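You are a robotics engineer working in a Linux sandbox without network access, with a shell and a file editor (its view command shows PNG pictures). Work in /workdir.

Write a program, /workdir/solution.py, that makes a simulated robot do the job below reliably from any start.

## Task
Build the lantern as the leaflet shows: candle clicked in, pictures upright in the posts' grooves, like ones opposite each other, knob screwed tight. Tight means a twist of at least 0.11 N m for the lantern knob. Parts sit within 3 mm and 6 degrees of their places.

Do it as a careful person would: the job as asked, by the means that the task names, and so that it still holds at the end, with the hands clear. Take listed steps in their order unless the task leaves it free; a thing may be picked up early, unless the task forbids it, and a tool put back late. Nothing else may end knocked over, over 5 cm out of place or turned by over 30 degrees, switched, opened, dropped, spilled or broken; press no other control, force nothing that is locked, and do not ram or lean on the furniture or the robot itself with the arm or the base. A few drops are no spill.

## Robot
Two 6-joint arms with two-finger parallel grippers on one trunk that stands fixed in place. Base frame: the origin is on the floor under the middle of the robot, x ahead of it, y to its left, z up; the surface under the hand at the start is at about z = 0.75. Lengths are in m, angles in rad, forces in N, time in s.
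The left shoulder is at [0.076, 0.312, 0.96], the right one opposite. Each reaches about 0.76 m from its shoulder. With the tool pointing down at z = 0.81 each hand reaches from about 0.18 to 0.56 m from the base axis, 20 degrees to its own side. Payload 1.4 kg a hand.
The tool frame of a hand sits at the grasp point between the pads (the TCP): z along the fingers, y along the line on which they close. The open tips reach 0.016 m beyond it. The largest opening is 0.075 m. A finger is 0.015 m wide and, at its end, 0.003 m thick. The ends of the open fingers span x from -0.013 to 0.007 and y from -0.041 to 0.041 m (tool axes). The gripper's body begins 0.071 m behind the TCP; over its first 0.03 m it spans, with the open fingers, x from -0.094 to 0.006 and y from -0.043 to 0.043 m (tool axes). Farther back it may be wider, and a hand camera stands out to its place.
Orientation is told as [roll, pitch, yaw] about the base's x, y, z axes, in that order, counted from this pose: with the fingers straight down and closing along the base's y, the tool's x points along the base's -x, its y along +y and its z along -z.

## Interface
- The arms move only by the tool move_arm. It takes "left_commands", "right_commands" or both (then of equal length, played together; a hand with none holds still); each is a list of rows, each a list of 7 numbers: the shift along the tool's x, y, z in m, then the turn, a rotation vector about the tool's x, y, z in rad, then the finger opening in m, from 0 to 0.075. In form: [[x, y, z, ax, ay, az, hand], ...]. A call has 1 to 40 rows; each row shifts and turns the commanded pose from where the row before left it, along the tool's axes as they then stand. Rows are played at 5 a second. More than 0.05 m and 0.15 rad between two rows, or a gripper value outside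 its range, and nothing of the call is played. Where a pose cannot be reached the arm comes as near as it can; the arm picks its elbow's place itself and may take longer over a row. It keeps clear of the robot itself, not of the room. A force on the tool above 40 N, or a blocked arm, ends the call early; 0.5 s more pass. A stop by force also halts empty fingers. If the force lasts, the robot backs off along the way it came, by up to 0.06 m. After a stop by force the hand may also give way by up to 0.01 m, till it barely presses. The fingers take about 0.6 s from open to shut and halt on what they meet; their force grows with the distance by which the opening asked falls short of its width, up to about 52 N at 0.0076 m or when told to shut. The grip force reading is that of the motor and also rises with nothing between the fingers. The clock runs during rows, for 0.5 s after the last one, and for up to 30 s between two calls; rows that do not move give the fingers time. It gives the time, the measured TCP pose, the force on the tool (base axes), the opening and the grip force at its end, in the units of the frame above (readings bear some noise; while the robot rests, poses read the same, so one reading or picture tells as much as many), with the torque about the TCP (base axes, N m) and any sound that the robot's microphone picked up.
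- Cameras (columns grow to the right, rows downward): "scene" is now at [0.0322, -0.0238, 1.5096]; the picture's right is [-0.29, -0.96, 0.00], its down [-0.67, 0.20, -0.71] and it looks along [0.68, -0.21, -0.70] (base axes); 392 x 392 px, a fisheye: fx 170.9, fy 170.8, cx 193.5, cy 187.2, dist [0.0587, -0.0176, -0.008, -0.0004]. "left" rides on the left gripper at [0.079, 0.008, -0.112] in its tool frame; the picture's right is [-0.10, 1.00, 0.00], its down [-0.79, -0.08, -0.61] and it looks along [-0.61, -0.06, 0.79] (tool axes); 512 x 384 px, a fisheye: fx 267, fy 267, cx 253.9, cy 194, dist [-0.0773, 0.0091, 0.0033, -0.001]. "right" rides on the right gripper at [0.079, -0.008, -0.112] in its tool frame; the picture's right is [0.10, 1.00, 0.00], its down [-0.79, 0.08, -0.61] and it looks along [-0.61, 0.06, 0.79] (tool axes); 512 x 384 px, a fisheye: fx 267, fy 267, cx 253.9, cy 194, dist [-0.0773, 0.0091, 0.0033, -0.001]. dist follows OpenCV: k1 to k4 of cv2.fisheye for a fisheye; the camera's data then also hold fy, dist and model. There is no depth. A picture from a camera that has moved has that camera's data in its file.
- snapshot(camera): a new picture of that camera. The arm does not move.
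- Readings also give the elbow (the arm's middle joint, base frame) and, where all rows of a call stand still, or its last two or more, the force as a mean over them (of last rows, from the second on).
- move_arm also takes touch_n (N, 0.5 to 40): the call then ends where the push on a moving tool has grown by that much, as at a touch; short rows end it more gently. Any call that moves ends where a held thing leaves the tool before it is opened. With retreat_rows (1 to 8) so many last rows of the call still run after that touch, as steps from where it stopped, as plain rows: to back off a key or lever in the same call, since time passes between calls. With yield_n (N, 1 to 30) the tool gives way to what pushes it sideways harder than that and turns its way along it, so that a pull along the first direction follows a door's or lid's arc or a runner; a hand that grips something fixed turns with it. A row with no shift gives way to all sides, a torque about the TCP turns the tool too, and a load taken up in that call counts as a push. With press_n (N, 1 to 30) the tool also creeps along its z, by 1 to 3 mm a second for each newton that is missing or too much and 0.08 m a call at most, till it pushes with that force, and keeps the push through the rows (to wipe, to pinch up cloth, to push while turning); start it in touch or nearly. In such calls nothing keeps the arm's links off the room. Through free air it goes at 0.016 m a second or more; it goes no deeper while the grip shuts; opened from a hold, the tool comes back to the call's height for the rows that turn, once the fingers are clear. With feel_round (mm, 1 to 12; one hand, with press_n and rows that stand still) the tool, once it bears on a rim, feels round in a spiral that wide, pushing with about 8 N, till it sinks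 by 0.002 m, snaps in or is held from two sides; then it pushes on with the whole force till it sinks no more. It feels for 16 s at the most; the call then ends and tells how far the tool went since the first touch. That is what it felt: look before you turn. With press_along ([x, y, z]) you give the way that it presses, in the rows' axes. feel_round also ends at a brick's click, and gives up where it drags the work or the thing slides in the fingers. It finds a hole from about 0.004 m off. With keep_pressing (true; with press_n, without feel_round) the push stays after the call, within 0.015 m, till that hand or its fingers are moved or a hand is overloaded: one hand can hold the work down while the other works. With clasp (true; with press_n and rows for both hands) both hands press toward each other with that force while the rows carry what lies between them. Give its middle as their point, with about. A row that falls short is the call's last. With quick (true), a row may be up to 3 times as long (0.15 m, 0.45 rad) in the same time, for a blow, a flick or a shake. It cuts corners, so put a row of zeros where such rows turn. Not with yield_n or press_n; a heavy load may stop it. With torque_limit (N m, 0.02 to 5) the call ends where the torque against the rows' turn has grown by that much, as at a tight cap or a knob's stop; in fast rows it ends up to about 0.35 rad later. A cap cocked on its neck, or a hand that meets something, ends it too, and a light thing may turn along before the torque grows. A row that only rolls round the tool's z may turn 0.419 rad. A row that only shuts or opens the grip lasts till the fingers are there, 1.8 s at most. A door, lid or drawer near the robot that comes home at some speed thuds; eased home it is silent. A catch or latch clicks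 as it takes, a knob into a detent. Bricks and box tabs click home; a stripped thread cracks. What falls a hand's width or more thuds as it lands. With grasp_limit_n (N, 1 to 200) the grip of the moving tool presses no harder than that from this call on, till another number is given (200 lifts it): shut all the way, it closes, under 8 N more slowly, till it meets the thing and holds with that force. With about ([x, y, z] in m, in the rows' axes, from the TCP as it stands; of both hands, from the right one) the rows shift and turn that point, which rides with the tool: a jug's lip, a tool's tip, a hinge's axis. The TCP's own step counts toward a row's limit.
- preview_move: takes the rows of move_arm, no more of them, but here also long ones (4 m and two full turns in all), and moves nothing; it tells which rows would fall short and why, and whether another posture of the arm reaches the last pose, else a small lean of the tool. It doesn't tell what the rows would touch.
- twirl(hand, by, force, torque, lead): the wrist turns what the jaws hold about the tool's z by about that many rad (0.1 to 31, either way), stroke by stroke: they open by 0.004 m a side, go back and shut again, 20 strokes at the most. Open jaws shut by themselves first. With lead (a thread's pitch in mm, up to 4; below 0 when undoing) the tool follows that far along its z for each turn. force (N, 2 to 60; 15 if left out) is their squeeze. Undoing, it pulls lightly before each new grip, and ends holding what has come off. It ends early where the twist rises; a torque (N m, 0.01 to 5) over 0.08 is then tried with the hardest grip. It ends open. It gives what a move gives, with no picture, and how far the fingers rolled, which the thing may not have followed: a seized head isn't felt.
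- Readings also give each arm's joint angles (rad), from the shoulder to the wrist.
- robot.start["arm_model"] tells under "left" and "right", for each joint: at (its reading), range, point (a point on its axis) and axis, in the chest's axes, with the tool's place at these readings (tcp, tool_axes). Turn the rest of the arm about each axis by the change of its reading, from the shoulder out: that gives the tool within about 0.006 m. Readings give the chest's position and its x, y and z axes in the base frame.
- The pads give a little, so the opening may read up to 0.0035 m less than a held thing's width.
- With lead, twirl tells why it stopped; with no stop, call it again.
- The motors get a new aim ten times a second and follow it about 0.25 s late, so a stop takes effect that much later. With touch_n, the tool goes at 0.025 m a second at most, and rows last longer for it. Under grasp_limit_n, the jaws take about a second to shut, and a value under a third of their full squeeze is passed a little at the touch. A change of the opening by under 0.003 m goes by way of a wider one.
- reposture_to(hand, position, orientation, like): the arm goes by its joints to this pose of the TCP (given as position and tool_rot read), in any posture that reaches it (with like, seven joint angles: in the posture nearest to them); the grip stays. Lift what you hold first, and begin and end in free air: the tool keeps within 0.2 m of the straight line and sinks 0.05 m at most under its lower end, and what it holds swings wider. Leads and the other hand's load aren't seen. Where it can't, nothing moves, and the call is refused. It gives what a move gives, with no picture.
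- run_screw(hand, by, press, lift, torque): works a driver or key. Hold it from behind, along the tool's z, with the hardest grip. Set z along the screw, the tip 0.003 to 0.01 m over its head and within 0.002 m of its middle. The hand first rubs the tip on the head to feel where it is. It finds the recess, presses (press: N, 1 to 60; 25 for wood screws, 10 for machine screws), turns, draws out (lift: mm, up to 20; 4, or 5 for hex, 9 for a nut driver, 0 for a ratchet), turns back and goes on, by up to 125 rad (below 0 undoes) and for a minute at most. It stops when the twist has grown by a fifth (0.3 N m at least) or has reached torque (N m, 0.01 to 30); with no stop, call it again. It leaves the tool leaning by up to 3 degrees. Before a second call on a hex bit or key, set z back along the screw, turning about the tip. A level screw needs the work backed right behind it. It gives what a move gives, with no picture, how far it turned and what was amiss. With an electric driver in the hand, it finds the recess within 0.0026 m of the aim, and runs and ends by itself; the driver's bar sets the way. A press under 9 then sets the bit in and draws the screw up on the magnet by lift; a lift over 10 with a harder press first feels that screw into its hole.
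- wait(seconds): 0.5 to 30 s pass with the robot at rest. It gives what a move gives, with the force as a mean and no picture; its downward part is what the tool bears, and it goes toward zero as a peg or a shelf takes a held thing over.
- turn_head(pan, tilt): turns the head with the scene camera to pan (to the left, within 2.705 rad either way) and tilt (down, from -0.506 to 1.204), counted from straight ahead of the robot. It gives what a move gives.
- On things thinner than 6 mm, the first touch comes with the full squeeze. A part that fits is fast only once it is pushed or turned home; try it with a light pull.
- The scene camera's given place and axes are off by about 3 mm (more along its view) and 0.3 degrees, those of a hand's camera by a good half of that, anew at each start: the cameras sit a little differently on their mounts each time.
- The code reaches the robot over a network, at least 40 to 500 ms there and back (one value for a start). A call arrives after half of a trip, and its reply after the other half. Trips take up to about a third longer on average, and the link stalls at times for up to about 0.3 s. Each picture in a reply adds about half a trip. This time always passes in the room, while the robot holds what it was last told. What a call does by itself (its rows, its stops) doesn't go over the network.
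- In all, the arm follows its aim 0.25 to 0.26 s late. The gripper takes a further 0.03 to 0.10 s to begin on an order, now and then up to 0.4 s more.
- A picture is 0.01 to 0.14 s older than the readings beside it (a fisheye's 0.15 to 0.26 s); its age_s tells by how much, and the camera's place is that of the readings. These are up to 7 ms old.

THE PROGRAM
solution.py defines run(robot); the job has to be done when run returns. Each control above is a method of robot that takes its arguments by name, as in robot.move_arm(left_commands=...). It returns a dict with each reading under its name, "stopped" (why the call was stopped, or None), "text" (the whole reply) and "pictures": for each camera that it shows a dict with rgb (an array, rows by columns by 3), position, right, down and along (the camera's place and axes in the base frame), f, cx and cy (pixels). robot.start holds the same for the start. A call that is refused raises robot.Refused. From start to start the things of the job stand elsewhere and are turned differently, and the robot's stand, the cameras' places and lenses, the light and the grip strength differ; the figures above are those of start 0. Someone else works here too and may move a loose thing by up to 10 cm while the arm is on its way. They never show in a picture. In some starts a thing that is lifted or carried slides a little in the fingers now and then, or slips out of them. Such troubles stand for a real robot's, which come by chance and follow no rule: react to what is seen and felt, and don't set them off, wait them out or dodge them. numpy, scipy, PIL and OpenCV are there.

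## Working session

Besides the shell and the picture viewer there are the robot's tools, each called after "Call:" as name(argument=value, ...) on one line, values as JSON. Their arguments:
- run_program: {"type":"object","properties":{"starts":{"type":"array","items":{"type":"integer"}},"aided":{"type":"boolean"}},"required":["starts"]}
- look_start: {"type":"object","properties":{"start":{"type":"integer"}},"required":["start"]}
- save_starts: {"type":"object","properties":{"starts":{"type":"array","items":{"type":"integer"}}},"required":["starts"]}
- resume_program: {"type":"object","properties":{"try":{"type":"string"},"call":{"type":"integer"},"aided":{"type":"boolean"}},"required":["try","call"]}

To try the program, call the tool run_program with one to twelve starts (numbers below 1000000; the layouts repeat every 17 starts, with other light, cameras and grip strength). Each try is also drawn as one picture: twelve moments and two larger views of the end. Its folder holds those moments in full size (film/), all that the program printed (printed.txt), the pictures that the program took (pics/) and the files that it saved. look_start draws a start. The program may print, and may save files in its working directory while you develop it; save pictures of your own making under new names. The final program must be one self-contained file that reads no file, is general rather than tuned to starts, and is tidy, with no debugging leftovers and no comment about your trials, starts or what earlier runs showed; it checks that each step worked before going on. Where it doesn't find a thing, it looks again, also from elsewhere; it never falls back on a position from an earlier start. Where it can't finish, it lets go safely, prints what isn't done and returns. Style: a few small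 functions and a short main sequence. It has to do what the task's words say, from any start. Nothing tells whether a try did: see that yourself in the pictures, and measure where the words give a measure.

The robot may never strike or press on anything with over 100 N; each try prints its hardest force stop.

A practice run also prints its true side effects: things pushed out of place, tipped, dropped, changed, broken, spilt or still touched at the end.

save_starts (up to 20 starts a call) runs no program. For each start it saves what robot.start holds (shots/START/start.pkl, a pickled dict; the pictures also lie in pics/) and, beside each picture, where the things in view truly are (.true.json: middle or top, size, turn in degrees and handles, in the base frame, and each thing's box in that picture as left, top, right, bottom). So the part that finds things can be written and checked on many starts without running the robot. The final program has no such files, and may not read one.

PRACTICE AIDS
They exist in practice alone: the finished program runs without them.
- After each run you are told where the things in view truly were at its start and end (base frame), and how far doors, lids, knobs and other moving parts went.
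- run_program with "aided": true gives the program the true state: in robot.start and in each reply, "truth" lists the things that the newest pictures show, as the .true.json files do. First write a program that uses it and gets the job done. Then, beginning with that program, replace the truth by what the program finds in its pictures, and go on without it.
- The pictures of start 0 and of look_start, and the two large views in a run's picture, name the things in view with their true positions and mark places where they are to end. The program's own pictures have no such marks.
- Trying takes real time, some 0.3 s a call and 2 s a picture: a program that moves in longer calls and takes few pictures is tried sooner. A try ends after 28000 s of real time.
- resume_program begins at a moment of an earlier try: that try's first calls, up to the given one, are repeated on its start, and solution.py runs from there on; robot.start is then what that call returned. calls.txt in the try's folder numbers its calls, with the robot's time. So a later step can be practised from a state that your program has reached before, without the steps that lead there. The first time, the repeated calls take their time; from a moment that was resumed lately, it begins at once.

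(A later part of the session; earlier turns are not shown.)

```bash
cd /workdir; cat src/a_*.py src/b_*.py
```

```text
"""Builds the lantern kit with two arms.

Every part has a block model. The models are fitted to the pictures, and one Kalman filter keeps
the poses of the parts together with the errors of the arms and cameras. Grips and paths are
planned on these models, and every step is checked by a new look.
"""
import collections
import contextlib
import copy
import functools
import itertools

import cv2
import numpy as np
from numpy.linalg import inv, norm
from scipy import ndimage
from scipy.spatial import ConvexHull
from scipy.spatial.transform import Rotation

MM, DEG = 1e-3, np.pi / 180
TABLE = 0.75
OPEN = 0.075
SIDE = {'left': 1, 'right': -1}
RNG = np.random.default_rng(0)


class Failed(Exception):
    """A step did not work."""


# ---------------------------------------------------------------- poses

def turn(axis, angle):
    """Rotation about x, y or z (0, 1, 2) as a 4 x 4 pose."""
    T, i, j = np.eye(4), (axis + 1) % 3, (axis + 2) % 3
    T[i, i] = T[j, j] = np.cos(angle)
    T[j, i], T[i, j] = np.sin(angle), -np.sin(angle)
    return T


def at(x=0.0, y=0.0, z=0.0, yaw=0.0):
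    T = turn(2, yaw)
    T[:3, 3] = x, y, z
    return T


def twist(v):
    """The pose with shift v[:3] and rotation vector v[3:]."""
    T = at(*v[:3])
    T[:3, :3] = cv2.Rodrigues(np.array(v[3:], float))[0]
    return T


def untwist(T):
    return np.r_[T[:3, 3], Rotation.from_matrix(T[:3, :3]).as_rotvec()]


def adjoint(T):
    """Carries a small motion from the axes of T to those that T is given in."""
    A = np.kron(np.eye(2), T[:3, :3])
    A[:3, 3:] = np.cross(T[:3, 3], T[:3, :3].T).T
    return A


def put(T, points):
    return np.asarray(points) @ T[:3, :3].T + T[:3, 3]


def unit(v):
    return v / np.maximum(norm(v, axis=-1, keepdims=True), 1e-12)


def heading(T):
    return np.arctan2(T[1, 0], T[0, 0])


def wrap(angle, period=2 * np.pi):
    return (angle + period / 2) % period - period / 2


def spread(*sigmas):
    """Covariance of a pose from its standard errors in mm (x, y, z) and degrees (about x, y, z)."""
    return np.diag((np.array(sigmas) * np.repeat([MM, DEG], 3)) ** 2)


# ---------------------------------------------------------------- kinematics

DOWN = np.diag([-1.0, 1, -1, 1])
JOINT_LOW = np.array([-2.58, -1.535, 0.45, -1.535, 0.035, -2.059])
JOINT_HIGH = np.array([3.02, 2.059, 3.054, 1.535, 3.106, 2.059])


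def forward(side, q):
    """Tool pose at the joint angles q, with a point on each joint's axis and its direction."""
    links = [(2, -side * q[0], (0.06, 0.3 * side, 0.96), -side), (1, q[1], (0.02, 0, 0), 1),
             (1, q[2] - np.pi / 2, (0, 0, 0.264), 1), (1, q[3] - np.pi / 2, (0.245, 0, 0.06), 1),
             (0, side * (q[4] - np.pi / 2), (0, 0, -0.074), side), (2, side * q[5], (0, 0, 0), side)]
    T, points, axes = np.eye(4), [], []
    for axis, angle, offset, sense in links:
        T = T @ at(*offset) @ turn(axis, angle)
        points.append(T[:3, 3])
        axes.append(sense * T[:3, axis])
    return T @ DOWN @ at(0.044, 0, 0.1663), np.array(points), np.array(axes)


def backward(side, T):
    """Joint angles for a tool pose; out of reach, the elbow comes out nearly straight."""
    wrist = put(T, [-0.044, 0, -0.1663]) - [0.06, 0.3 * side, 0.96]
    azimuth = np.arctan2(wrist[1], wrist[0])
    Q = turn(2, -azimuth) @ T
    pitch, out = np.arctan2(Q[0, 2], -Q[2, 2]), np.arcsin(np.clip(Q[1, 2], -1, 1))
    u, v = norm(wrist[:2]) - 0.02 - 0.074 * np.sin(pitch), wrist[2] + 0.074 * np.cos(pitch)
    upper, fore = 0.264, np.hypot(0.245, 0.06)
    bend = np.arccos(np.clip((u * u + v * v - upper ** 2 - fore ** 2) / (2 * upper * fore), -1, 0.99))
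    shoulder = np.arctan2(u, v) - np.arctan2(fore * np.sin(bend), upper + fore * np.cos(bend))
    elbow = bend + np.arctan2(0.06, 0.245)
    roll = heading(turn(0, -out) @ turn(1, pitch) @ Q @ DOWN)
    return np.array([-side * azimuth, shoulder, elbow, np.pi - pitch - shoulder - elbow,
                     np.pi / 2 + side * out, side * roll])


def leeway(q):
    """How far the joints are from their ends, the elbow from being nearly straight."""
    return min((q - JOINT_LOW).min(), (JOINT_HIGH - q).min())


def tool(x, y, z, yaw, tilt):
    """Tool pose whose fingers point down, and forward by tilt in the direction yaw."""
    return at(x, y, z, yaw) @ turn(1, -tilt) @ DOWN


# ---------------------------------------------------------------- models of the things (mm)

# colour against the table's: mean and deviation of log red/green, log blue/green and log green
COLOURS = {'brown': ((0.33, -0.12, -1.05), (0.12, 0.09, 0.45)), 'red': ((0.85, -0.2, -1.15), (0.22, 0.16, 0.4)),
           'green': ((-0.45, -0.2, -0.4), (0.18, 0.1, 0.3)), 'brass': ((0.23, -0.8, -0.6), (0.12, 0.28, 0.45)),
           'yellow': ((0.23, -0.8, -0.3), (0.1, 0.3, 0.35)), 'white': ((0.01, -0.05, 0.45), (0.05, 0.06, 0.17)),
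           'paper': ((0.12, -0.11, -0.15), (0.06, 0.07, 0.3)), 'wood': ((0.17, -0.26, -0.03), (0.06, 0.08, 0.3)),
           'orange': ((0.4, -0.5, -0.3), (0.18, 0.22, 0.4)), 'black': ((0.0, 0.05, -1.7), (0.1, 0.12, 0.5))}
SHARP, SOFT, SKIN = range(3)       # kinds of lines: edges that show, lines that don't, lines that show a face's colour
CORNERS = np.array([(1, 1), (-1, 1), (-1, -1), (1, -1)])


def box(length, width=None, x=0, y=0):
    return CORNERS * [length / 2, (width or length) / 2] + [x, y]


def disc(diameter, sides=24):
    angles = np.arange(sides) * 2 * np.pi / sides
    return diameter / 2 * np.c_[np.cos(angles), np.sin(angles)]


def block(colour, outline, z0, z1, top=None, shows='lusft'):
    """A prism or frustum; shows tells what can be made out: lower, upper and side edges, faces, top."""
    A, B = (np.c_[o, np.full(len(o), z)] * MM for o, z in ((outline, z0), (outline if top is None else top, z1)))
    A2, B2 = np.roll(A, -1, 0), np.roll(B, -1, 0)
    faces, up = unit(np.cross(B2 - A, B - A2)), np.tile([0, 0, 1.0], (len(A), 1))
    lines = {'l': (A, A2, faces, -up), 'u': (B, B2, faces, up), 's': (A, B, faces, np.roll(faces, 1, 0)),
             'f': ((A + B) / 2, (A2 + B2) / 2, faces, faces), 't': (0.7 * B + 0.3 * B.mean(0), 0.7 * B2 + 0.3 * B.mean(0), up, up)}
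    edges = [(*line, colour, SOFT if key not in shows else SKIN if key in 'ft' else SHARP)
             for key in lines for line in zip(*lines[key])]
    bounds = np.r_[np.eye(3), -np.eye(3)]
    planes = np.r_[ConvexHull(np.r_[A, B]).equations, np.c_[bounds, -(np.r_[A, B] @ bounds.T).max(0)]]
    return edges, np.unique(planes.round(6), axis=0)


def hole(outline, z):
    A = np.c_[outline, np.full(len(outline), z)] * MM
    return [(a, b, (0, 0, 1), (0, 0, 1), 'black', SHARP) for a, b in zip(A, np.roll(A, -1, 0))], None


class Shape:
    """Convex solids, and points along their edges with the edge's direction and its two faces."""

    def __init__(self, *pieces, step=2 * MM):
        solids = [solid for _, solid in pieces if solid is not None]
        self.planes, self.firsts = np.concatenate(solids), np.cumsum([0] + [len(s) for s in solids[:-1]])
        start, end, face1, face2, colour, kind = map(np.array, zip(*(e for edges, _ in pieces for e in edges)))
        counts = np.maximum(1, np.round(norm(end - start, axis=1) / step - 0.6)).astype(int)
        i = np.repeat(np.arange(len(counts)), counts)
        share = np.concatenate([np.arange(1, n + 1) / (n + 1) for n in counts])
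        self.points = start[i] + share[:, None] * (end - start)[i]
        self.along, self.face1, self.face2 = unit(end - start)[i], face1[i], face2[i]
        self.colour, self.kind = np.array([list(COLOURS).index(c) for c in colour])[i], kind[i]
        bend = (self.face1 * self.face2).sum(1)
        self.crease = (bend < 0.8) | (bend > 0.99999)
        self.middle = (self.points.min(0) + self.points.max(0)) / 2
        self.radius = norm(self.points - self.middle, axis=1).max()

    def grown(self, margin):
        shape = copy.copy(self)
        shape.planes, shape.radius = self.planes - [0, 0, 0, margin], self.radius + margin
        return shape

    def distance(self, points):
        """Roughly how far each point lies outside (below 0: inside)."""
        return np.maximum.reduceat(self.planes[:, :3] @ points.T + self.planes[:, 3:], self.firsts).min(0)

    def hides(self, eye, points, margin):
        """Which lines of sight pass through one of the solids, grown by the margin."""
        rate = self.planes[:, :3] @ (points - eye).T + 1e-12
        cut = (margin - self.planes @ np.r_[eye, 1])[:, None] / rate
        leaves = np.minimum.reduceat(np.where(rate > 0, cut, 1), self.firsts)
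        enters = np.maximum.reduceat(np.where(rate < 0, cut, 0), self.firsts)
        return (np.minimum(leaves, 1) > np.maximum(enters, 0)).any(0)


def roof(width, eave, collar, z0, z1):
    return Shape(block('green', box(width), 0, eave, shows='lu'), block('green', box(width), eave, 0.6 * z0, box(collar), 'f'),
                 block('red', box(collar), z0, z1), hole(box(14.6), z1))


@functools.lru_cache(None)
def hand_shape(opening):
    """Fingers, body, wrist and camera in the tool's axes, at an opening in mm."""
    levels = [(-69, 8, -94, 22), (-55, 10, -75, 21), (-30, 7.5, -36, 13.6), (-5, 5, -21.4, 8), (15.5, 6.5, -5.5, 3)]
    pieces = [block('black', box(100, 86, -44), -101, -71), block('black', box(75, 75, -44), -200, -101),
              block('black', box(46, 50, 90), -155, -118)]
    for sign in (1, -1):
        rings = [(box(near - far, thick, (near + far) / 2, sign * (opening + thick) / 2), z) for z, near, far, thick in levels]
        pieces += [block('black', a, z0, z1, b) for (a, z0), (b, z1) in zip(rings, rings[1:])]
    return Shape(*pieces, step=5 * MM)


PITCH = 46.1
POST_SECTION = np.array([(8, 8), (2, 8), (2, 4), (-2, 4), (-2, 8), (-8, 8), (-8, -8), (8, -8), (8, -2), (4, -2), (4, 2), (8, 2)])
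SHAPES = {
    'base': Shape(block('brown', box(132), 0, 8), block('brown', box(120), 8, 21), block('brass', disc(41), 21, 30, shows='lus'),
                  hole(disc(36.8), 30), *(hole(box(7.6) + PITCH * c, 21) for c in CORNERS)),
    'candle': Shape(block('white', disc(34), 0, 33, shows='lust'), block('orange', disc(9, 8), 39, 52, disc(3, 8), 'sf')),
    'post': Shape(block('red', POST_SECTION, 11.3, 112, shows='lusf'), block('red', box(6.8), 0, 11.3, shows='s'),
                  block('red', box(6.8), 112, 121.3, shows='s'), block('red', box(6.8), 121.3, 123, box(5.5), 'u')),
    'blossom panel': Shape(block('paper', box(83, 3), 0, 100, shows='lusf')),
    'fish panel': Shape(block('yellow', box(83, 3), 0, 100, shows='lusf')),
    'top frame': Shape(block('brown', box(116), 0, 11), block('brown', box(13.6), 11, 75, shows='lusf'),
                       block('brass', disc(4.5, 12), 75, 89, shows='lus'),
                       *(hole(box(size) + pitch * c, 11) for size, pitch in ((7.6, PITCH), (25, 21.6)) for c in CORNERS)),
    'large roof': roof(146, 2, 34, 22, 36),
    'small roof': roof(94, 1, 26, 18, 30),
    'knob': Shape(block('brass', disc(20), 0, 14, shows='lsf'), block('brass', disc(20), 14, 22, disc(28), 'sf'),
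                  block('brass', disc(28), 22, 30, disc(25), 'usf'), block('brass', disc(25), 30, 38, disc(8), 'usf')),
    'rack': Shape(block('wood', box(280, 230), 0, 4, shows='ut'), block('wood', box(205, 39, -22, -85), 4, 20, shows='lus'),
                  *(block('wood', box(14, 68, 52 * i - 102, 40), 4, 20, shows='') for i in range(4)), step=5 * MM),
    'leaflet': Shape(block('white', box(120, 410, 260, -275), 0, 250, box(10, 410, 300, -275)), step=20 * MM),
    'robot': Shape(block('black', box(400, 1000, -45), 700, 890), block('black', box(100, 100, -60), 890, 1400),
                   block('black', box(900, 2000, 580), 700, 750),
                   *(block('black', disc(130, 8) + [60, y], 890, 1020) for y in (300, -300)), step=50 * MM),
}
# the match at which a thing counts as seen, in the order in which things are fitted to a picture
SEEN = {'base': 0.6, 'large roof': 0.7, 'top frame': 0.6, 'small roof': 0.7, 'post': 0.6, 'rack': 0.45,
        'fish panel': 0.45, 'blossom panel': 0.4, 'knob': 0.6, 'candle': 0.35}
UPRIGHT = np.eye(4)
LYING = {'candle': at(-0.0165, 0, 0.017) @ turn(1, np.pi / 2), 'knob': at(-0.02, 0, 0.01) @ turn(1, 81 * DEG),
         'post': at(-0.0615, 0, 0.008) @ turn(1, np.pi / 2)}
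```

```bash
cd /workdir; cat src/c_*.py src/d_*.py
```

```text
# ---------------------------------------------------------------- pictures

def lookup(image, uv):
    flat = uv.reshape(len(uv), -1, 2).astype(np.float32)
    values = cv2.remap(image, flat, None, cv2.INTER_LINEAR, borderMode=cv2.BORDER_REPLICATE)
    return values.reshape(uv.shape[:-1] + image.shape[2:])


def picture_pose(picture):
    U, _, V = np.linalg.svd(np.c_[picture['right'], picture['down'], picture['along']])
    T = at(*picture['position'])
    T[:3, :3] = U @ V
    return T


def project(picture, points):
    """Pixels of points given in the axes of a fisheye camera."""
    radius = np.maximum(np.hypot(points[..., 0], points[..., 1]), 1e-9)
    angle = np.minimum(np.arctan2(radius, points[..., 2]), 1.5)
    bent = angle * np.polyval(np.r_[picture['dist'][::-1], 1], angle ** 2)
    return points[..., :2] * (bent / radius)[..., None] * [picture['f'], picture['fy']] + [picture['cx'], picture['cy']]


def usable(picture, uv):
    """Which pixels show the room, rather than the lens's rim or the gripper's own body."""
    height, width = picture['rgb'].shape[:2]
    u, v = np.moveaxis(uv, -1, 0)
    inside = (u > 3) & (u < width - 4) & (v > 3) & (v < height - 4) & (np.hypot(u - picture['cx'], v - picture['cy']) < 260)
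    return inside & ((width == height) | (v < 260) | (u < 90) | (u > 425))


def table_grid(z=TABLE, step=5 * MM):
    return np.stack(np.meshgrid(np.arange(0.15, 0.8, step), np.arange(-0.7, 0.6, step), [z], indexing='ij'), -1)[:, :, 0]


def table_colour(picture):
    """The colour in which this camera shows the grey table."""
    uv = project(picture, put(inv(picture_pose(picture)), table_grid()[30:100].reshape(-1, 3)))
    colours = lookup(cv2.blur(picture['rgb'].astype(np.float32), (3, 3)), uv[usable(picture, uv)]) + 1
    colours = colours[colours[:, 1] > 0.6 * np.median(colours[:, 1])]
    tints, tint = np.log(colours / colours[:, 1:2]), np.array([0.07, 0, -0.1])
    for width in (0.15, 0.1, 0.06, 0.06):
        alike = np.abs(tints - tint).max(1) < width
        tint = np.median(tints[alike], axis=0)
    return np.median(colours[alike], axis=0).astype(np.float32)


class View:
    """A picture made ready for matching: its logarithm and how like each colour its pixels are."""

    def __init__(self, picture, camera):
        self.picture, self.camera, self.blurred = picture, camera, {}
        self.image = cv2.GaussianBlur(picture['rgb'].astype(np.float32), (0, 0), 0.6) / camera.grey
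        self.log = np.log(self.image + 0.04)
        red, green, blue = np.moveaxis(self.log, -1, 0)
        tone = np.dstack([red - green, blue - green, green])
        self.likeness = np.float32([np.exp(-0.25 * (((tone - mean) / sd) ** 2).sum(2)) for mean, sd in COLOURS.values()])

    def match(self, edges, uv, blur):
        """Per edge point at the pixels uv: is there an edge, with the thing's colour on its inner side?"""
        if blur not in self.blurred:
            stack = self.likeness.reshape(-1, self.log.shape[1])
            self.blurred[blur] = [cv2.GaussianBlur(m, (0, 0), 0.6 * blur) for m in (self.log, stack)]
        log, likeness = self.blurred[blur]
        outer, inner = uv + blur * edges['normal'], uv - blur * edges['normal']
        step = norm(lookup(log, outer) - lookup(log, inner), axis=-1)
        page = np.outer(edges['colour'], [0, len(log)])
        contrast = lookup(likeness, inner + page) - lookup(likeness, outer + page)
        return step / (step + 0.2) + contrast * edges['outline']

    def search(self, edges, cov):
        """The change of state, among those that cov allows, that lays the edges best on the picture."""
        edges = {key: value[::1 + len(value) // 200] for key, value in edges.items()}
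        values, vectors = np.linalg.eigh(cov)
        root = vectors * np.sqrt(values.clip(0))
        motion = (edges['rates'] @ root).reshape(-1, len(cov))
        _, sizes, modes = np.linalg.svd(motion / np.sqrt(len(edges['uv'])), full_matrices=False)
        sizes, modes = sizes[:12], modes[:12]
        tries = np.r_[np.zeros((1, len(sizes))), 1.3 * RNG.normal(size=(1200 if sizes[0] > 3 else 200, len(sizes)))]
        for blur in [b for b in (8, 5, 3, 2) if b < sizes[0] / 2] + [1.4, 1, 1]:
            uv = edges['uv'] + (tries @ modes @ motion.T).reshape(len(tries), -1, 2)
            score = self.match(edges, uv, blur).mean(1) - 0.004 * (tries ** 2).sum(1)
            best = tries[np.argsort(-score)[:20]]
            jitter = RNG.normal(size=(280, len(sizes))) / np.hypot(2, 2 * sizes / blur)
            tries = np.r_[best, np.repeat(best, 14, axis=0) + jitter]
        return root @ modes.T @ best[0]

    def offsets(self, edges, reach):
        """How far along its normal each edge point is from an edge in the picture, and how plain that is."""
        steps, normal = np.arange(-reach - 1, reach + 1.1, 0.5), edges['normal'][:, None]
        line = edges['uv'][:, None] + steps[:, None] * normal
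        profile = np.mean([lookup(self.image, line + k * normal[..., ::-1] * [1, -1]) for k in (-1, 0, 1)], axis=0)
        slope = norm(profile[:, 2:] - profile[:, :-2], axis=2)
        before, here, after = slope[:, :-2], slope[:, 1:-1], slope[:, 2:]
        plain = here / (here + 0.15 * profile[:, 2:-2].mean(2) + 0.025) * ((here > before) & (here >= after))
        pick = np.arange(len(line)), (plain * np.exp(-(steps[2:-2] / reach) ** 2)).argmax(1)
        fraction = 0.25 * (before - after) / np.minimum(before - 2 * here + after, -1e-6)
        return (steps[2:-2] + fraction.clip(-0.5, 0.5))[pick], plain[pick]


# ---------------------------------------------------------------- the filter

class Node:
    """A thing with a pose in its parent's axes. Its entries in the filter are small changes of that pose."""
    size = 6

    def __init__(self, world, name, parent=None):
        self.world, self.name, self.parent = world, name, parent
        self.local, self.rest = np.eye(4), UPRIGHT
        self.shape, self.errors = SHAPES.get(name), np.zeros(self.size - 6)
        self.known = self.sighted = False
        self.slot = np.arange(self.size) + len(world.cov)
        world.cov = np.pad(world.cov, (0, self.size))
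        world.nodes.append(self)

    @property
    def pose(self):
        return self.local if self.parent is None else self.parent.pose @ self.local

    def rates(self):
        """How the pose moves, in the base frame, with each entry of the filter."""
        J = np.zeros((6, len(self.world.cov))) if self.parent is None else self.parent.rates()
        J[:, self.slot[:6]] += adjoint(self.pose)
        return J

    def set(self, parent, local, cov):
        self.parent, self.local, self.known = parent, local, True
        self.world.cov[self.slot[:6]] = self.world.cov[:, self.slot[:6]] = 0
        self.loosen(cov)

    def stand(self, foot, rest, cov):
        """Takes the thing to rest on the table: foot is a level pose there, rest the thing's pose in its axes."""
        A, self.rest = adjoint(inv(rest)), rest
        self.set(None, at(*foot[:2, 3], TABLE + 2 * MM, heading(foot)) @ rest, A @ cov @ A.T)

    @property
    def foot(self):
        return self.pose @ inv(self.rest)

    def loosen(self, cov):
        self.world.cov[np.ix_(self.slot[:6], self.slot[:6])] += cov

    def family(self):
        return [self] + [m for n in self.world.nodes if n.parent is self and n.known for m in n.family()]


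class World:
    def __init__(self):
        self.nodes, self.cov, self.trial, self.edge = [], np.zeros((0, 0)), [], 0.0

    def things(self):
        return [n for n in self.nodes if n.shape and n.known and (n.parent is None or n.parent.known)]

    def state(self):
        return [(n.local, n.errors) for n in self.nodes]

    def move_to(self, state, change):
        for n, (local, errors) in zip(self.nodes, state):
            n.local, n.errors = local @ twist(change[n.slot[:6]]), errors + change[n.slot[6:]]

    def edges(self, view, node):
        """The node's edge points that show in the view, and how their pixels move with the filter's entries."""
        shape, camera = node.shape, view.camera
        T = inv(camera.pose) @ node.pose
        sight = inv(T)[:3, 3] - shape.points
        front1, front2 = (sight * shape.face1).sum(1) > 0, (sight * shape.face2).sum(1) > 0
        shows = (shape.kind == SHARP) & ((front1 != front2) | (front1 & shape.crease))
        i = np.flatnonzero(shows & usable(view.picture, project(view.picture, put(T, shape.points))))
        i = i[~hidden(camera.pose, put(node.pose, shape.points[i]), self.things())]
        points = shape.points[i]
        uv = project(view.picture, put(T, points))
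        slopes = np.stack([project(view.picture, put(T, points + 1e-5 * e)) - uv for e in np.eye(3)], -1) / 1e-5
        normal = unit(np.einsum('nij,nj->ni', slopes, shape.along[i]))[:, ::-1] * [1, -1]
        outward = np.einsum('ni,nij,nj->n', normal, slopes, shape.face1[i] + shape.face2[i])
        rates = np.concatenate([slopes, np.cross(points[:, None], slopes)], -1)
        return dict(uv=uv, normal=normal * np.where(outward < 0, -1, 1)[:, None], share=np.full(len(i), 1 / max(1, shows.sum())),
                    colour=shape.colour[i], outline=(front1 != front2)[i], height=points[:, 2],
                    rates=rates @ adjoint(inv(node.pose)) @ (node.rates() - camera.rates()))

    def tone(self, view, node):
        """From 0 to 1: do those faces of the node that show have their colours?"""
        shape, T = node.shape, inv(view.camera.pose) @ node.pose
        front = (unit(inv(T)[:3, 3] - shape.points) * shape.face1).sum(1) > 0.2
        i = np.flatnonzero((shape.kind == SKIN) & front & usable(view.picture, project(view.picture, put(T, shape.points))))
        i = i[~hidden(view.camera.pose, put(node.pose, shape.points[i]), self.things())]
        uv, colours = project(view.picture, put(T, shape.points[i])), shape.colour[i]
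        if not node.sighted and set(colours) != set(shape.colour[shape.kind == SKIN]):
            return 0.0
        tones = [lookup(view.likeness[c], uv[colours == c]).mean() for c in np.unique(colours)
                 if np.ptp(uv[colours == c], axis=0).max() > 2.5]
        return np.sqrt(min([0.2, *tones]) / 0.2)

    def fit(self, view, nodes, needed=np.inf, share=0.15):
        """Fits the nodes to the view and tells how well they match, or None if less than share of them
        shows. A match of at least needed goes into the filter."""
        def all_edges():
            parts = [self.edges(view, node) for node in nodes]
            return {key: np.concatenate([p[key] for p in parts]) for key in parts[0]}

        state, edges = self.state(), all_edges()
        self.trial = state
        if edges['share'].sum() < share * len(nodes):
            return None
        change, score = view.search(edges, self.cov), 0
        for reach in (3, 2, 2, None):
            self.move_to(state, change)
            edges = all_edges()
            if edges['share'].sum() < share * len(nodes):
                break
            if reach is None:
                tones = [1 if n.parent and n.parent.name in SIDE else self.tone(view, n) for n in nodes]
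                score = view.match(edges, edges['uv'][None], 1).mean() * np.mean(tones)
                break
            offsets, plain = view.offsets(edges, reach)
            weights = plain ** 2 / (1 + (4 * offsets / reach) ** 2)
            weights *= 4 / (1 + weights.sum() / 40)
            A = np.einsum('ni,nij->nj', edges['normal'], edges['rates'])
            cov = self.cov @ inv(np.eye(len(self.cov)) + (A.T * weights) @ A @ self.cov)
            change = cov @ (A.T * weights) @ (offsets + A @ change)
        self.trial = self.state()
        if score >= needed:
            self.cov = (cov + cov.T) / 2
        else:
            self.move_to(state, 0 * change)
        return score

    def follow(self, view, node, cov):
        """Allows for a move of about cov, if the node matches the view clearly better after one."""
        before, still = self.cov.copy(), self.fit(view, [node])
        if still is not None:
            node.loosen(cov)
            needed = max(still + 0.07, SEEN[node.name])
            if (self.fit(view, [node], needed) or 0) < needed:
                self.cov = before

    def spots(self, view, node, rest, count):
        """Places on the table where the view shows patches of the node's colours, in their sizes."""
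        others = [t for t in self.things() if t not in node.family() and t.name != 'rack']
        skin, merit = (node.shape.kind == SKIN) & (norm(node.shape.points[:, :2], axis=1) > 6 * MM), 1
        for colour in np.unique(node.shape.colour[skin]):
            points = put(rest, node.shape.points[node.shape.colour == colour])
            grid = table_grid(TABLE + 2 * MM + np.median(put(rest, node.shape.points[skin & (node.shape.colour == colour)])[:, 2]))
            uv = project(view.picture, put(inv(view.camera.pose), grid))
            taken = hidden(view.camera.pose, grid.reshape(-1, 3), others, 5 * MM).reshape(uv.shape[:2])
            likeness = lookup(view.likeness[colour], uv) * (usable(view.picture, uv) & ~taken & (grid[..., 0] > self.edge))
            radius = np.ptp(points[:, 0]) / 2 / (5 * MM)
            span = np.arange(-int(1.5 * radius + 4), int(1.5 * radius + 4) + 1)
            out = np.hypot(span[:, None], span)
            patch, ring = out < radius, np.abs(out - 1.5 * radius - 2) < 1.5
            around = cv2.dilate(likeness, np.uint8(ring)) if radius < 4 else cv2.filter2D(likeness, -1, ring / ring.sum())
            merit = merit * (cv2.filter2D(likeness, -1, patch / patch.sum()) + 0.01) * (1 - around)
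        peaks = merit == ndimage.maximum_filter(merit, 9)
        return grid[peaks][np.argsort(-merit[peaks])[:count], :2]


def gap(bodies, obstacles, least=0.03):
    """The least distance between the bodies and the obstacles (shapes with poses), up to least."""
    for (shape, T), (other, U) in itertools.product(bodies, obstacles):
        V = inv(U) @ T
        if other.distance(put(V, shape.middle[None]))[0] < shape.radius + least:
            least = min(least, other.distance(put(V, shape.points[::3])).min(), shape.distance(put(inv(V), other.points[::3])).min())
    return least


def hidden(camera, points, things, margin=-0.2 * MM):
    """Which points the things hide from a camera at this pose."""
    lost, eye = np.zeros(len(points), bool), camera[:3, 3]
    rays, ranges = unit(points - eye), norm(points - eye, axis=1)
    for thing in (t for t in things if t.name != 'robot'):
        T, radius = thing.pose, thing.shape.radius + margin
        middle = put(T, thing.shape.middle) - eye
        depth = rays @ middle
        near = ~lost & (middle @ middle - depth ** 2 < radius ** 2) & (depth - radius < ranges)
        if near.any():
            T = inv(T)
            lost[near] = thing.shape.hides(put(T, eye), put(T, points[near]), 1.8 * MM if thing.name in SIDE else margin)
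    return lost
```

```bash
cd /workdir; cat src/e_*.py src/f_*.py
```

```text
# ---------------------------------------------------------------- the arms

BAND = np.array([6, 17, 12, 12, 11, 11]) * 1e-3      # friction holds a joint this far from its aim (rad)
STIFFNESS = np.array([80, 80, 80, 10, 10, 10.0])     # N m per rad
SLACK = spread(0.7, 0.7, 0.7, 0.25, 0.25, 0.25)


class Arm(Node):
    """An arm's true tool pose: its readings, with joint offsets, sag and a shift that the filter learns."""
    size = 21

    def __init__(self, world, robot, name):
        super().__init__(world, name)
        self.robot, self.side, self.q = robot, SIDE[name], np.zeros(6)
        self.set(None, np.eye(4), SLACK)
        self.errors[6:12] = 0, 0.001, 0.001, 0.012, 0.012, 0
        sigmas = np.r_[np.array([0.7, 1, 1.5, 2.5, 2.5, 2.5]) * DEG, 0, 0.002, 0.003, 0.006, 0.006, 0.003, 0.01, 0.004, 0.005]
        world.cov[self.slot[6:], self.slot[6:]] = sigmas ** 2
        self.camera = Node(world, name + ' camera')
        mount = at(0.079, 0.0077 * self.side, -0.1122, (90 + 5.6 * self.side) * DEG) @ turn(0, -37.73 * DEG)
        self.camera.set(self, mount, spread(1.2, 1.2, 1.2, 0.2, 0.2, 0.2))
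        picture = robot.start['pictures'][name]
        self.camera.grey = table_colour(picture)
        self.read(robot.start)
        self.camera_to_tool = inv(picture_pose(picture)) @ forward(self.side, self.q)[0]
        self.aim, self.grip, self.clicks = self.q, OPEN, 0
        self.centre, self.way = np.zeros(6), np.zeros(6)

    def bearing(self, point):
        return np.arctan2(point[1] - 0.3 * self.side, point[0] - 0.06)

    def load(self, q):
        """The torque of the arm's own weight on each joint."""
        T, points, axes = forward(self.side, q)
        centres = np.array([points[1:3].mean(0), points[2:4].mean(0), points[3], points[4], put(T, [-0.03, 0, -0.1])])
        weights = np.outer([1.2, 1.0, 0.4, 0.4, 0.8], [0, 0, -9.8])
        return np.array([np.cross(centres - points[j], weights)[np.clip(j - 1, 0, 4):].sum(0) @ axes[j] for j in range(6)])

    def truly(self, q, load):
        T, points, axes = forward(self.side, q + self.errors[:6] + self.errors[6:12] * load)
        return at(*self.errors[12:]) @ T @ self.local, np.c_[np.cross(points, axes), axes].T

    @property
    def pose(self):
        return self.truly(self.q, self.weight)[0]

    def rates(self):
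        J, screws = super().rates(), self.truly(self.q, self.weight)[1]
        J[:, self.slot[6:]] = np.c_[screws, screws * self.weight, np.eye(6)[:, :3]]
        return J

    def joints_for(self, T):
        """The joint readings at which the tool truly has the pose T."""
        q = backward(self.side, at(*-self.errors[12:]) @ T @ inv(self.local))
        return q - self.errors[:6] - self.errors[6:12] * self.load(q)

    def note(self, reading):
        """Takes a new tool pose from the readings. The play in the joints changes as they move."""
        q = backward(self.side, reading)
        kept, slot = np.exp(-np.abs(q - self.q).max() / 0.1), self.slot[:6]
        self.world.cov[slot] *= kept
        self.world.cov[:, slot] *= kept
        self.loosen((1 - kept ** 2) * SLACK)
        self.local, self.q, self.weight = twist(kept * untwist(self.local)), q, self.load(q)

    def read(self, reply):
        T = at(*reply[self.name + '_position'])
        T[:3, :3] = Rotation.from_euler('xyz', reply[self.name + '_tool_rot']).as_matrix()
        self.note(T @ DOWN)
        self.opening = reply[self.name + '_opening']
        self.shape = hand_shape(round(self.opening / MM))

    def sync(self):
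        """Gives the arm its aim anew, since the rows' small errors add up."""
        T = forward(self.side, self.aim)[0] @ DOWN
        with contextlib.suppress(self.robot.Refused):
            self.read(self.robot.reposture_to(hand=self.name, position=T[:3, 3].tolist(), like=np.insert(self.aim, 2, 0).tolist(),
                                              orientation=Rotation.from_matrix(T[:3, :3]).as_euler('xyz').tolist()))

    def rows(self, aims):
        """Rows of move_arm that take the arm's aim through these joint angles."""
        rows, last = [], self.aim
        for aim in aims:
            step = untwist(inv(forward(self.side, last)[0]) @ forward(self.side, aim)[0])
            count = int(max(norm(step[:3]) / 0.04, norm(step[3:]) / 0.12)) + 1
            poses = [forward(self.side, q)[0] for q in np.linspace(last, aim, count + 1)]
            rows += [[*untwist(inv(a) @ b).tolist(), self.grip] for a, b in zip(poses, poses[1:])]
            last = aim
        return rows

    def play(self, aims, rest=1, **options):
        rows = self.rows(aims) + [[0] * 6 + [self.grip]] * rest
        for first in range(0, len(rows), 40):
            reply = self.robot.move_arm(**{self.name + '_commands': rows[first:first + 40]}, **options)
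            self.read(reply)
            self.clicks += 'snap' in reply['text'].partition('heard')[2]
            if reply['stopped'] or 'out of reach' in reply['text']:
                self.aim = self.q
                self.sync()
                raise Failed(f"the {self.name} arm was stopped: {reply['stopped'] or 'out of reach'}")
        self.aim = aims[-1] if len(aims) else self.aim

    def learn(self, miss):
        self.centre = np.clip(self.centre + 0.4 * miss, -0.02, 0.02)

    def move(self, path, free=True, **options):
        """Takes the joints through these readings, aiming past each by the friction of its joint."""
        q, aim, aims, moved = self.q, self.aim, [], np.zeros(6, bool)
        for target in path:
            moves = np.abs(target - q) > 2e-3
            self.way, q, moved = np.where(moves, np.sign(target - q), self.way), np.where(moves, target, q), moved | moves
            aims.append(np.where(moved, target + self.centre + self.way * BAND, aim))
        far = np.abs(q - self.q) > 0.04
        self.play(aims, **options)
        if free:
            self.learn(far * (path[-1] - self.q))

    def line(self, *poses, step=8 * MM, free=True, **options):
        """Moves the tool straight through these true poses."""
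        path = []
        for start, T in zip((self.pose, *poses), poses):
            shift = untwist(inv(start) @ T)
            count = int(max(norm(shift[:3]), 0.2 * norm(shift[3:])) / step) + 1
            path += [self.joints_for(start @ twist(shift * k / count)) for k in range(1, count + 1)]
        self.move(path, free, **options)

    def settle(self, T, point, tolerance=1 * MM, tries=4):
        """Brings the point that rides with the tool to where the pose T has it. The joints stick over
        small moves, so each try backs off a little and comes in again from above."""
        for _ in range(tries):
            miss = put(self.pose, point) - put(T, point)
            if norm(miss * [1, 1, 0.5]) < tolerance and norm(untwist(inv(T) @ self.pose)[3:]) < tolerance / 0.07:
                return
            q = self.joints_for(T)
            descent = q - self.joints_for(at(z=5 * MM) @ T)
            self.way = np.where(descent < -1e-3, -1, 1)
            run_up, aim = self.way * np.maximum(np.abs(descent), 0.6 * BAND), q + self.centre + self.way * BAND
            back = aim - run_up - 2 * self.way * BAND
            self.play([back, back, aim - run_up, aim - run_up / 2, aim])
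            self.learn(q - self.q)

    def press(self, point, *stages, rows=5):
        """Each stage is a pose and a force: the arm aims as far beyond the pose as makes the point
        that rides with the tool push with that force."""
        aims = [self.aim]
        for T, force in stages:
            q = self.joints_for(T)
            _, points, axes = forward(self.side, q)
            give = np.cross(axes, put(T, point) - points) @ force / STIFFNESS
            aims += list(np.linspace(aims[-1], q + self.centre + give + np.clip(give, -BAND, BAND), rows + 1)[1:])
        self.play(aims[1:])

    def relax(self):
        """Aims at where the arm stands, so that it pushes on nothing."""
        self.play([self.q + self.centre])

    def fingers(self, opening, limit=200):
        self.grip = float(opening)
        self.play([], rest=3, grasp_limit_n=limit)


# ---------------------------------------------------------------- finding things and getting about

ROUND = ('candle', 'knob')
PINCH = at(-2 * MM, 0, 7 * MM)       # the middle of the pads, in the tool's axes
ELBOW_ROOM = 35 * MM                 # the robot keeps its hands this much farther apart than their shapes ask


def in_fingers(part, *sigmas):
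    """Covariance of a held part's pose from its standard errors about the pads, in the tool's axes."""
    A = adjoint(inv(part.local) @ PINCH)
    return A @ spread(*sigmas) @ A.T


def strain(q):
    """How awkward a posture is."""
    return np.inf if leeway(q) < 0.03 else 0.15 / (leeway(q) + 0.05) + 0.15 / (q[2] - 0.3) ** 2 + 0.3 * (q[4] - np.pi / 2) ** 2 + 0.05 * q[5] ** 2


class Bench(World):
    """The table with the kit on it, the robot at it, and what is known of both."""

    def __init__(self, robot):
        super().__init__()
        self.robot, self.body, self.head, self.leaflet = robot, Node(self, 'robot'), Node(self, 'scene'), Node(self, 'leaflet')
        self.body.known = True
        self.arms = [Arm(self, robot, name) for name in SIDE]
        self.rack, self.base, self.candle, self.frame, self.large, self.small, self.knob = (
            Node(self, name) for name in ('rack', 'base', 'candle', 'top frame', 'large roof', 'small roof', 'knob'))
        self.posts = [Node(self, 'post') for _ in range(4)]
        self.panels = [Node(self, kind + ' panel') for kind in ('blossom', 'fish', 'fish', 'blossom')]

    def other(self, arm):
        return self.arms[arm is self.arms[0]]

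    def snapshot(self, camera):
        name = camera.name.split()[0]
        picture = self.robot.snapshot(camera=name)['pictures'][name]
        if camera is self.head:
            camera.local, camera.grey = picture_pose(picture), table_colour(picture)
        else:
            camera.parent.note(picture_pose(picture) @ camera.parent.camera_to_tool)
        return View(picture, camera)

    def look(self, arm):
        """Fits the things near the arm's camera to a new picture; view.seen tells which were where they should be."""
        view = self.snapshot(arm.camera)
        near = [t for t in self.things() if t.name in SEEN and norm((t.pose - arm.camera.pose)[:3, 3]) < 0.45]
        view.seen = {}
        for thing in sorted(near, key=lambda t: list(SEEN).index(t.name)):
            thing.loosen(spread(0.05, 0.05, 0.05, 0.03, 0.03, 0.03))
            if thing.parent in self.arms:
                self.follow(view, thing, in_fingers(thing, 6, 0.2, 6, 0.3, 12, 0.3))
            score = self.fit(view, [thing], SEEN[thing.name])
            if score is not None:
                view.seen[thing] = score >= SEEN[thing.name]
                thing.sighted |= view.seen[thing]
        arm.sighted |= any(view.seen.values())
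        return view

    def candidates(self, view, part, rests=(UPRIGHT,)):
        """The ways in which the view may show the part on the table, the best first: match, foot and rest."""
        before, found = (part.parent, part.local, part.rest, part.known, self.cov.copy()), []
        for rest in rests:
            wide = max(6, np.ptp(put(rest, part.shape.points)[:, 0]) / MM / 10)
            yaws = np.arange(0, 360, 30 if part is self.rack else 20) if part is self.rack or rest is not UPRIGHT else (
                [0] if part.name in ROUND else np.arange(0, 90, 22.5))
            for spot, yaw in itertools.product(self.spots(view, part, rest, 4 if part.name in ROUND else 2), yaws):
                part.stand(at(*spot, 0, yaw * DEG), rest, spread(wide, wide, 2, 0.1, 0.1, 9))
                score, pose = self.fit(view, part.family(), share=0.4), self.trial[self.nodes.index(part)][0]
                found += [(score, pose @ inv(rest), rest)] if score else []
        part.parent, part.local, part.rest, part.known, self.cov = before
        found.sort(key=lambda f: -f[0])
        return [f for i, f in enumerate(found) if all(norm((f[1] - g[1])[:2, 3]) > 0.03 for g in found[:i])]

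    def obstacles(self, arm, without=()):
        """What the hand must keep clear of; by more, as long as it has not seen how true its readings are."""
        return [(t.shape.grown(ELBOW_ROOM if t in self.arms else 0 if arm.sighted or t is self.body else 25 * MM), t.pose)
                for t in self.things() if t not in arm.family() and t not in without]

    def bodies(self, arm, T):
        """The hand and what it holds, with the tool at the pose T."""
        held = [(t.shape, T @ inv(arm.pose) @ t.pose) for t in arm.family()[1:] if t.shape]
        return [(hand_shape(round(max(arm.grip, arm.opening) / MM)), T)] + held

    def travel(self, arm, T):
        """Takes the tool to the pose T by a clear way: ways grow from both ends, by chance, till two can be joined."""
        start, goal, obstacles = arm.q, arm.joints_for(T), self.obstacles(arm)
        if leeway(goal) < 0:
            raise Failed(f'the {arm.name} arm does not reach far enough')

        def room(q):
            return gap(self.bodies(arm, arm.truly(q, arm.weight)[0]), obstacles, 16 * MM)

        def leg(a, b):
            return np.linspace(a, b, int(np.abs((b - a) * [1, 1, 1, 0.7, 0.6, 0.4]).max() / 0.025) + 2)[1:]

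        def clear(a, b):
            return all(room(q) > min(15 * MM, *(g - 1.5 * MM + 0.03 * norm(q - end) for end, g in ends)) for q in RNG.permutation(leg(a, b)))

        ends, ways = [(start, room(start)), (goal, room(goal))], ([[start]], [[goal]])
        for attempt in range(600):
            mine, theirs = ways[attempt % 2], ways[1 - attempt % 2]
            way = mine[int(len(mine) * RNG.random() ** 2)]
            if attempt:
                shift = RNG.normal([0, 0, 0.05], min(0.005 * attempt, 0.06))
                way = way + [arm.joints_for(at(*shift) @ arm.truly(way[-1], arm.weight)[0])]
                if leeway(way[-1]) < 0 or not clear(way[-2], way[-1]):
                    continue
                mine.append(way)
            for other in (theirs[0], theirs[-1]):
                if clear(way[-1], other[-1]):
                    stops = (way + other[::-1])[::-1 if attempt % 2 else 1]
                    arm.move(np.concatenate([[a, *leg(a, b)[::-2][::-1]] for a, b in zip(stops, stops[1:])])[1:])
                    return arm.sync()
        raise Failed(f'the {arm.name} arm finds no clear way')

    def park(self, arm):
        arm.grip = arm.grip if len(arm.family()) > 2 else OPEN
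        self.travel(arm, tool(0.2, 0.56 * arm.side, 1.0, 1.0 * arm.side, 0.3))

    def viewpoints(self, arm, point, tilt, swing, avoid):
        """Clear tool poses from which the camera sees the point: near it, and about at this tilt and swing."""
        options, obstacles = [], self.obstacles(arm) + list(avoid)
        blinds = [t for t in self.things() if t not in arm.family() and t.shape.distance(put(inv(t.pose), [point]))[0] > 15 * MM]
        for distance, t, s in itertools.product(np.arange(0.19, 0.4, 0.03), np.arange(-10, 51, 10) * DEG, np.arange(-90, 91, 15) * DEG):
            T = tool(0, 0, 0, arm.bearing(point) + s, t)
            T[:3, 3] = point - put(T @ arm.camera.local, distance * np.array([0, -0.29, 0.96]))
            options.append((strain(backward(arm.side, T)) + 12 * distance + 3 * (t - tilt) ** 2 + 3 * (s - swing) ** 2, T))
        for cost, T in sorted(options, key=lambda o: o[0]):
            if (cost < np.inf and T[2, 3] > TABLE + 0.1 and leeway(arm.joints_for(T)) > 0.03
                    and gap([(hand_shape(75), T)], obstacles) >= 0.02 and not hidden(T @ arm.camera.local, point[None], blinds)[0]):
                yield T

    def face(self, arm, point, tilt=10 * DEG, swing=0.0, avoid=()):
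        """Points the arm's camera at the point and looks."""
        arm.grip = OPEN
        for T in itertools.islice(self.viewpoints(arm, np.array(point), tilt, swing, avoid), 0, 12, 3):
            try:
                self.travel(arm, T)
                return self.look(arm)
            except Failed as trouble:
                print(trouble)
        raise Failed(f'the {arm.name} camera finds no place to look from')

    def guesses(self, part, rests):
        """Where to look for a part: where it was, where the head camera may show it, then all over the table."""
        if part.known:
            yield part.foot[:2, 3]
        for arm in self.arms:
            self.park(arm)
        for _, foot, _ in self.candidates(self.snapshot(self.head), part, rests)[:3]:
            yield foot[:2, 3]
        yield from itertools.product((self.edge + 0.3, self.edge + 0.1), (0.5, 0.3, 0.1, -0.1, -0.3, -0.5))

    def look_at(self, place, swing=0.0):
        """Looks at this place on the table with the nearer free hand."""
        arm = min(self.arms, key=lambda a: (len(a.family()) > 2, -a.side * place[1]))
        if norm(self.other(arm).pose[:2, 3] - place) < 0.25:
            self.park(self.other(arm))
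        return self.face(arm, [*place, TABLE + 0.02], swing=swing * arm.side)

    def spot(self, view, part, rests=(UPRIGHT,)):
        """Takes the part to be where it matches the view best, if it matches anywhere."""
        before, part.sighted = heading(part.pose), False
        for score, foot, rest in self.candidates(view, part, rests)[:1]:
            if score >= SEEN[part.name]:
                if part is self.base:
                    foot = foot @ turn(2, before - heading(foot) - wrap(before - heading(foot), np.pi / 2))
                part.stand(foot, rest, spread(6, 6, 2 if rest is UPRIGHT else 4, 0.1, 0.1, 4))
                return True

    def locate(self, part, rests=(UPRIGHT,)):
        """Makes sure with a hand camera where the part is: a new find counts once a second view bears it out."""
        for place in self.guesses(part, rests):
            with contextlib.suppress(Failed):
                view = self.look_at(place)
                if view.seen.get(part) or self.spot(view, part, rests) and self.look_at(part.foot[:2, 3], -0.6).seen.get(part):
                    return
        raise Failed(f'the {part.name} is not to be seen')

    def shade(self, view, part, points):
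        """The logarithm of the colour at those of the part's points that show, else nan."""
        points = put(part.pose, points * MM)
        uv = project(view.picture, put(inv(view.camera.pose), points))
        shows = usable(view.picture, uv) & ~hidden(view.camera.pose, points, self.things())
        return np.where(shows[:, None], lookup(view.log, uv), np.nan)

    def grooves(self, view, post):
        """For each face of the post: how much the view speaks for a dark groove down its middle."""
        for k in range(4):
            face = turn(2, k * np.pi / 2)
            lines = [put(face, [(8.3, y, z) for z in range(25, 105, 2)]) for y in (-5, 0, 5)]
            one, middle, two = (self.shade(view, post, line)[:, 0] for line in lines)
            sight = unit(put(inv(post.pose @ face), view.camera.pose[:3, 3])[:2])
            yield np.nansum((np.minimum(one, two) - middle).clip(-0.1, 0.3) - 0.1) * (sight[0] > 0.6)

    def read_rack(self):
        """Looks which way the posts' grooves face, and which picture each panel bears."""
        arm, dark, blue = self.arms[0], 0, []
        face = np.array([(x, y, z) for x in range(-30, 31, 6) for y in (-1.8, 1.8) for z in range(30, 95, 6)])
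        for x, direction in ((-0.06, -30), (0.03, -30), (-0.02, -65)):
            point = put(self.rack.pose, [x, -0.06, 0.07])
            view = self.face(arm, point, swing=direction * DEG - arm.bearing(point))
            dark += np.array([list(self.grooves(view, post)) for post in self.posts])
            blue.append([self.shade(view, panel, face) @ [0, -1, 1] for panel in self.panels])
        for post, faces in zip(self.posts, dark):
            post.set(self.rack, post.local @ turn(2, np.argmax(faces + np.roll(faces, -1)) * np.pi / 2), spread(1, 1, 0.5, 1, 1, 2))
        for rank, i in enumerate(np.argsort(np.nanmedian(blue, axis=(0, 2)))):
            self.panels[i].name = 'fish panel' if rank < 2 else 'blossom panel'
            self.panels[i].shape = SHAPES[self.panels[i].name]

    def overview(self):
        """Finds the larger things in the head camera's picture, and the near edge of the table."""
        view = self.snapshot(self.head)
        grid = table_grid()[:60, 100:160]
        light = lookup(view.log[..., 1], project(view.picture, put(inv(self.head.pose), grid)))
        self.edge = grid[np.argmax(np.median(np.diff(light, axis=0), axis=1)), 0, 0]
        for i, (post, panel) in enumerate(zip(self.posts, self.panels)):
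            post.set(self.rack, at(0.052 * i - 0.100, -0.085, 0.008), spread(0.7, 0.7, 0.5, 1, 1, 2))
            panel.set(self.rack, at(0.052 * i - 0.102, 0.04, 0.006, np.pi / 2), spread(1.5, 0.7, 0.5, 2, 0.3, 1))
        for part in (self.rack, self.base, self.frame, self.large, self.small, self.knob, self.candle):
            self.spot(view, part)
            self.leaflet.local, self.leaflet.known = at(*self.rack.pose[:2, 3], TABLE), self.rack.known

    def survey(self):
        """Finds all parts: from the head first, then from close by."""
        for arm in self.arms:
            arm.sync()
            self.park(arm)
        self.robot.turn_head(pan=-0.15, tilt=1.0)
        self.overview()
        self.locate(self.base)
        self.face(self.arms[int(self.base.pose[1, 3] >= 0)], self.base.pose[:3, 3])
        self.locate(self.rack)
        self.read_rack()
        for part in (self.frame, self.large, self.small, self.knob, self.candle):
            if not part.sighted:
                self.locate(part)
```

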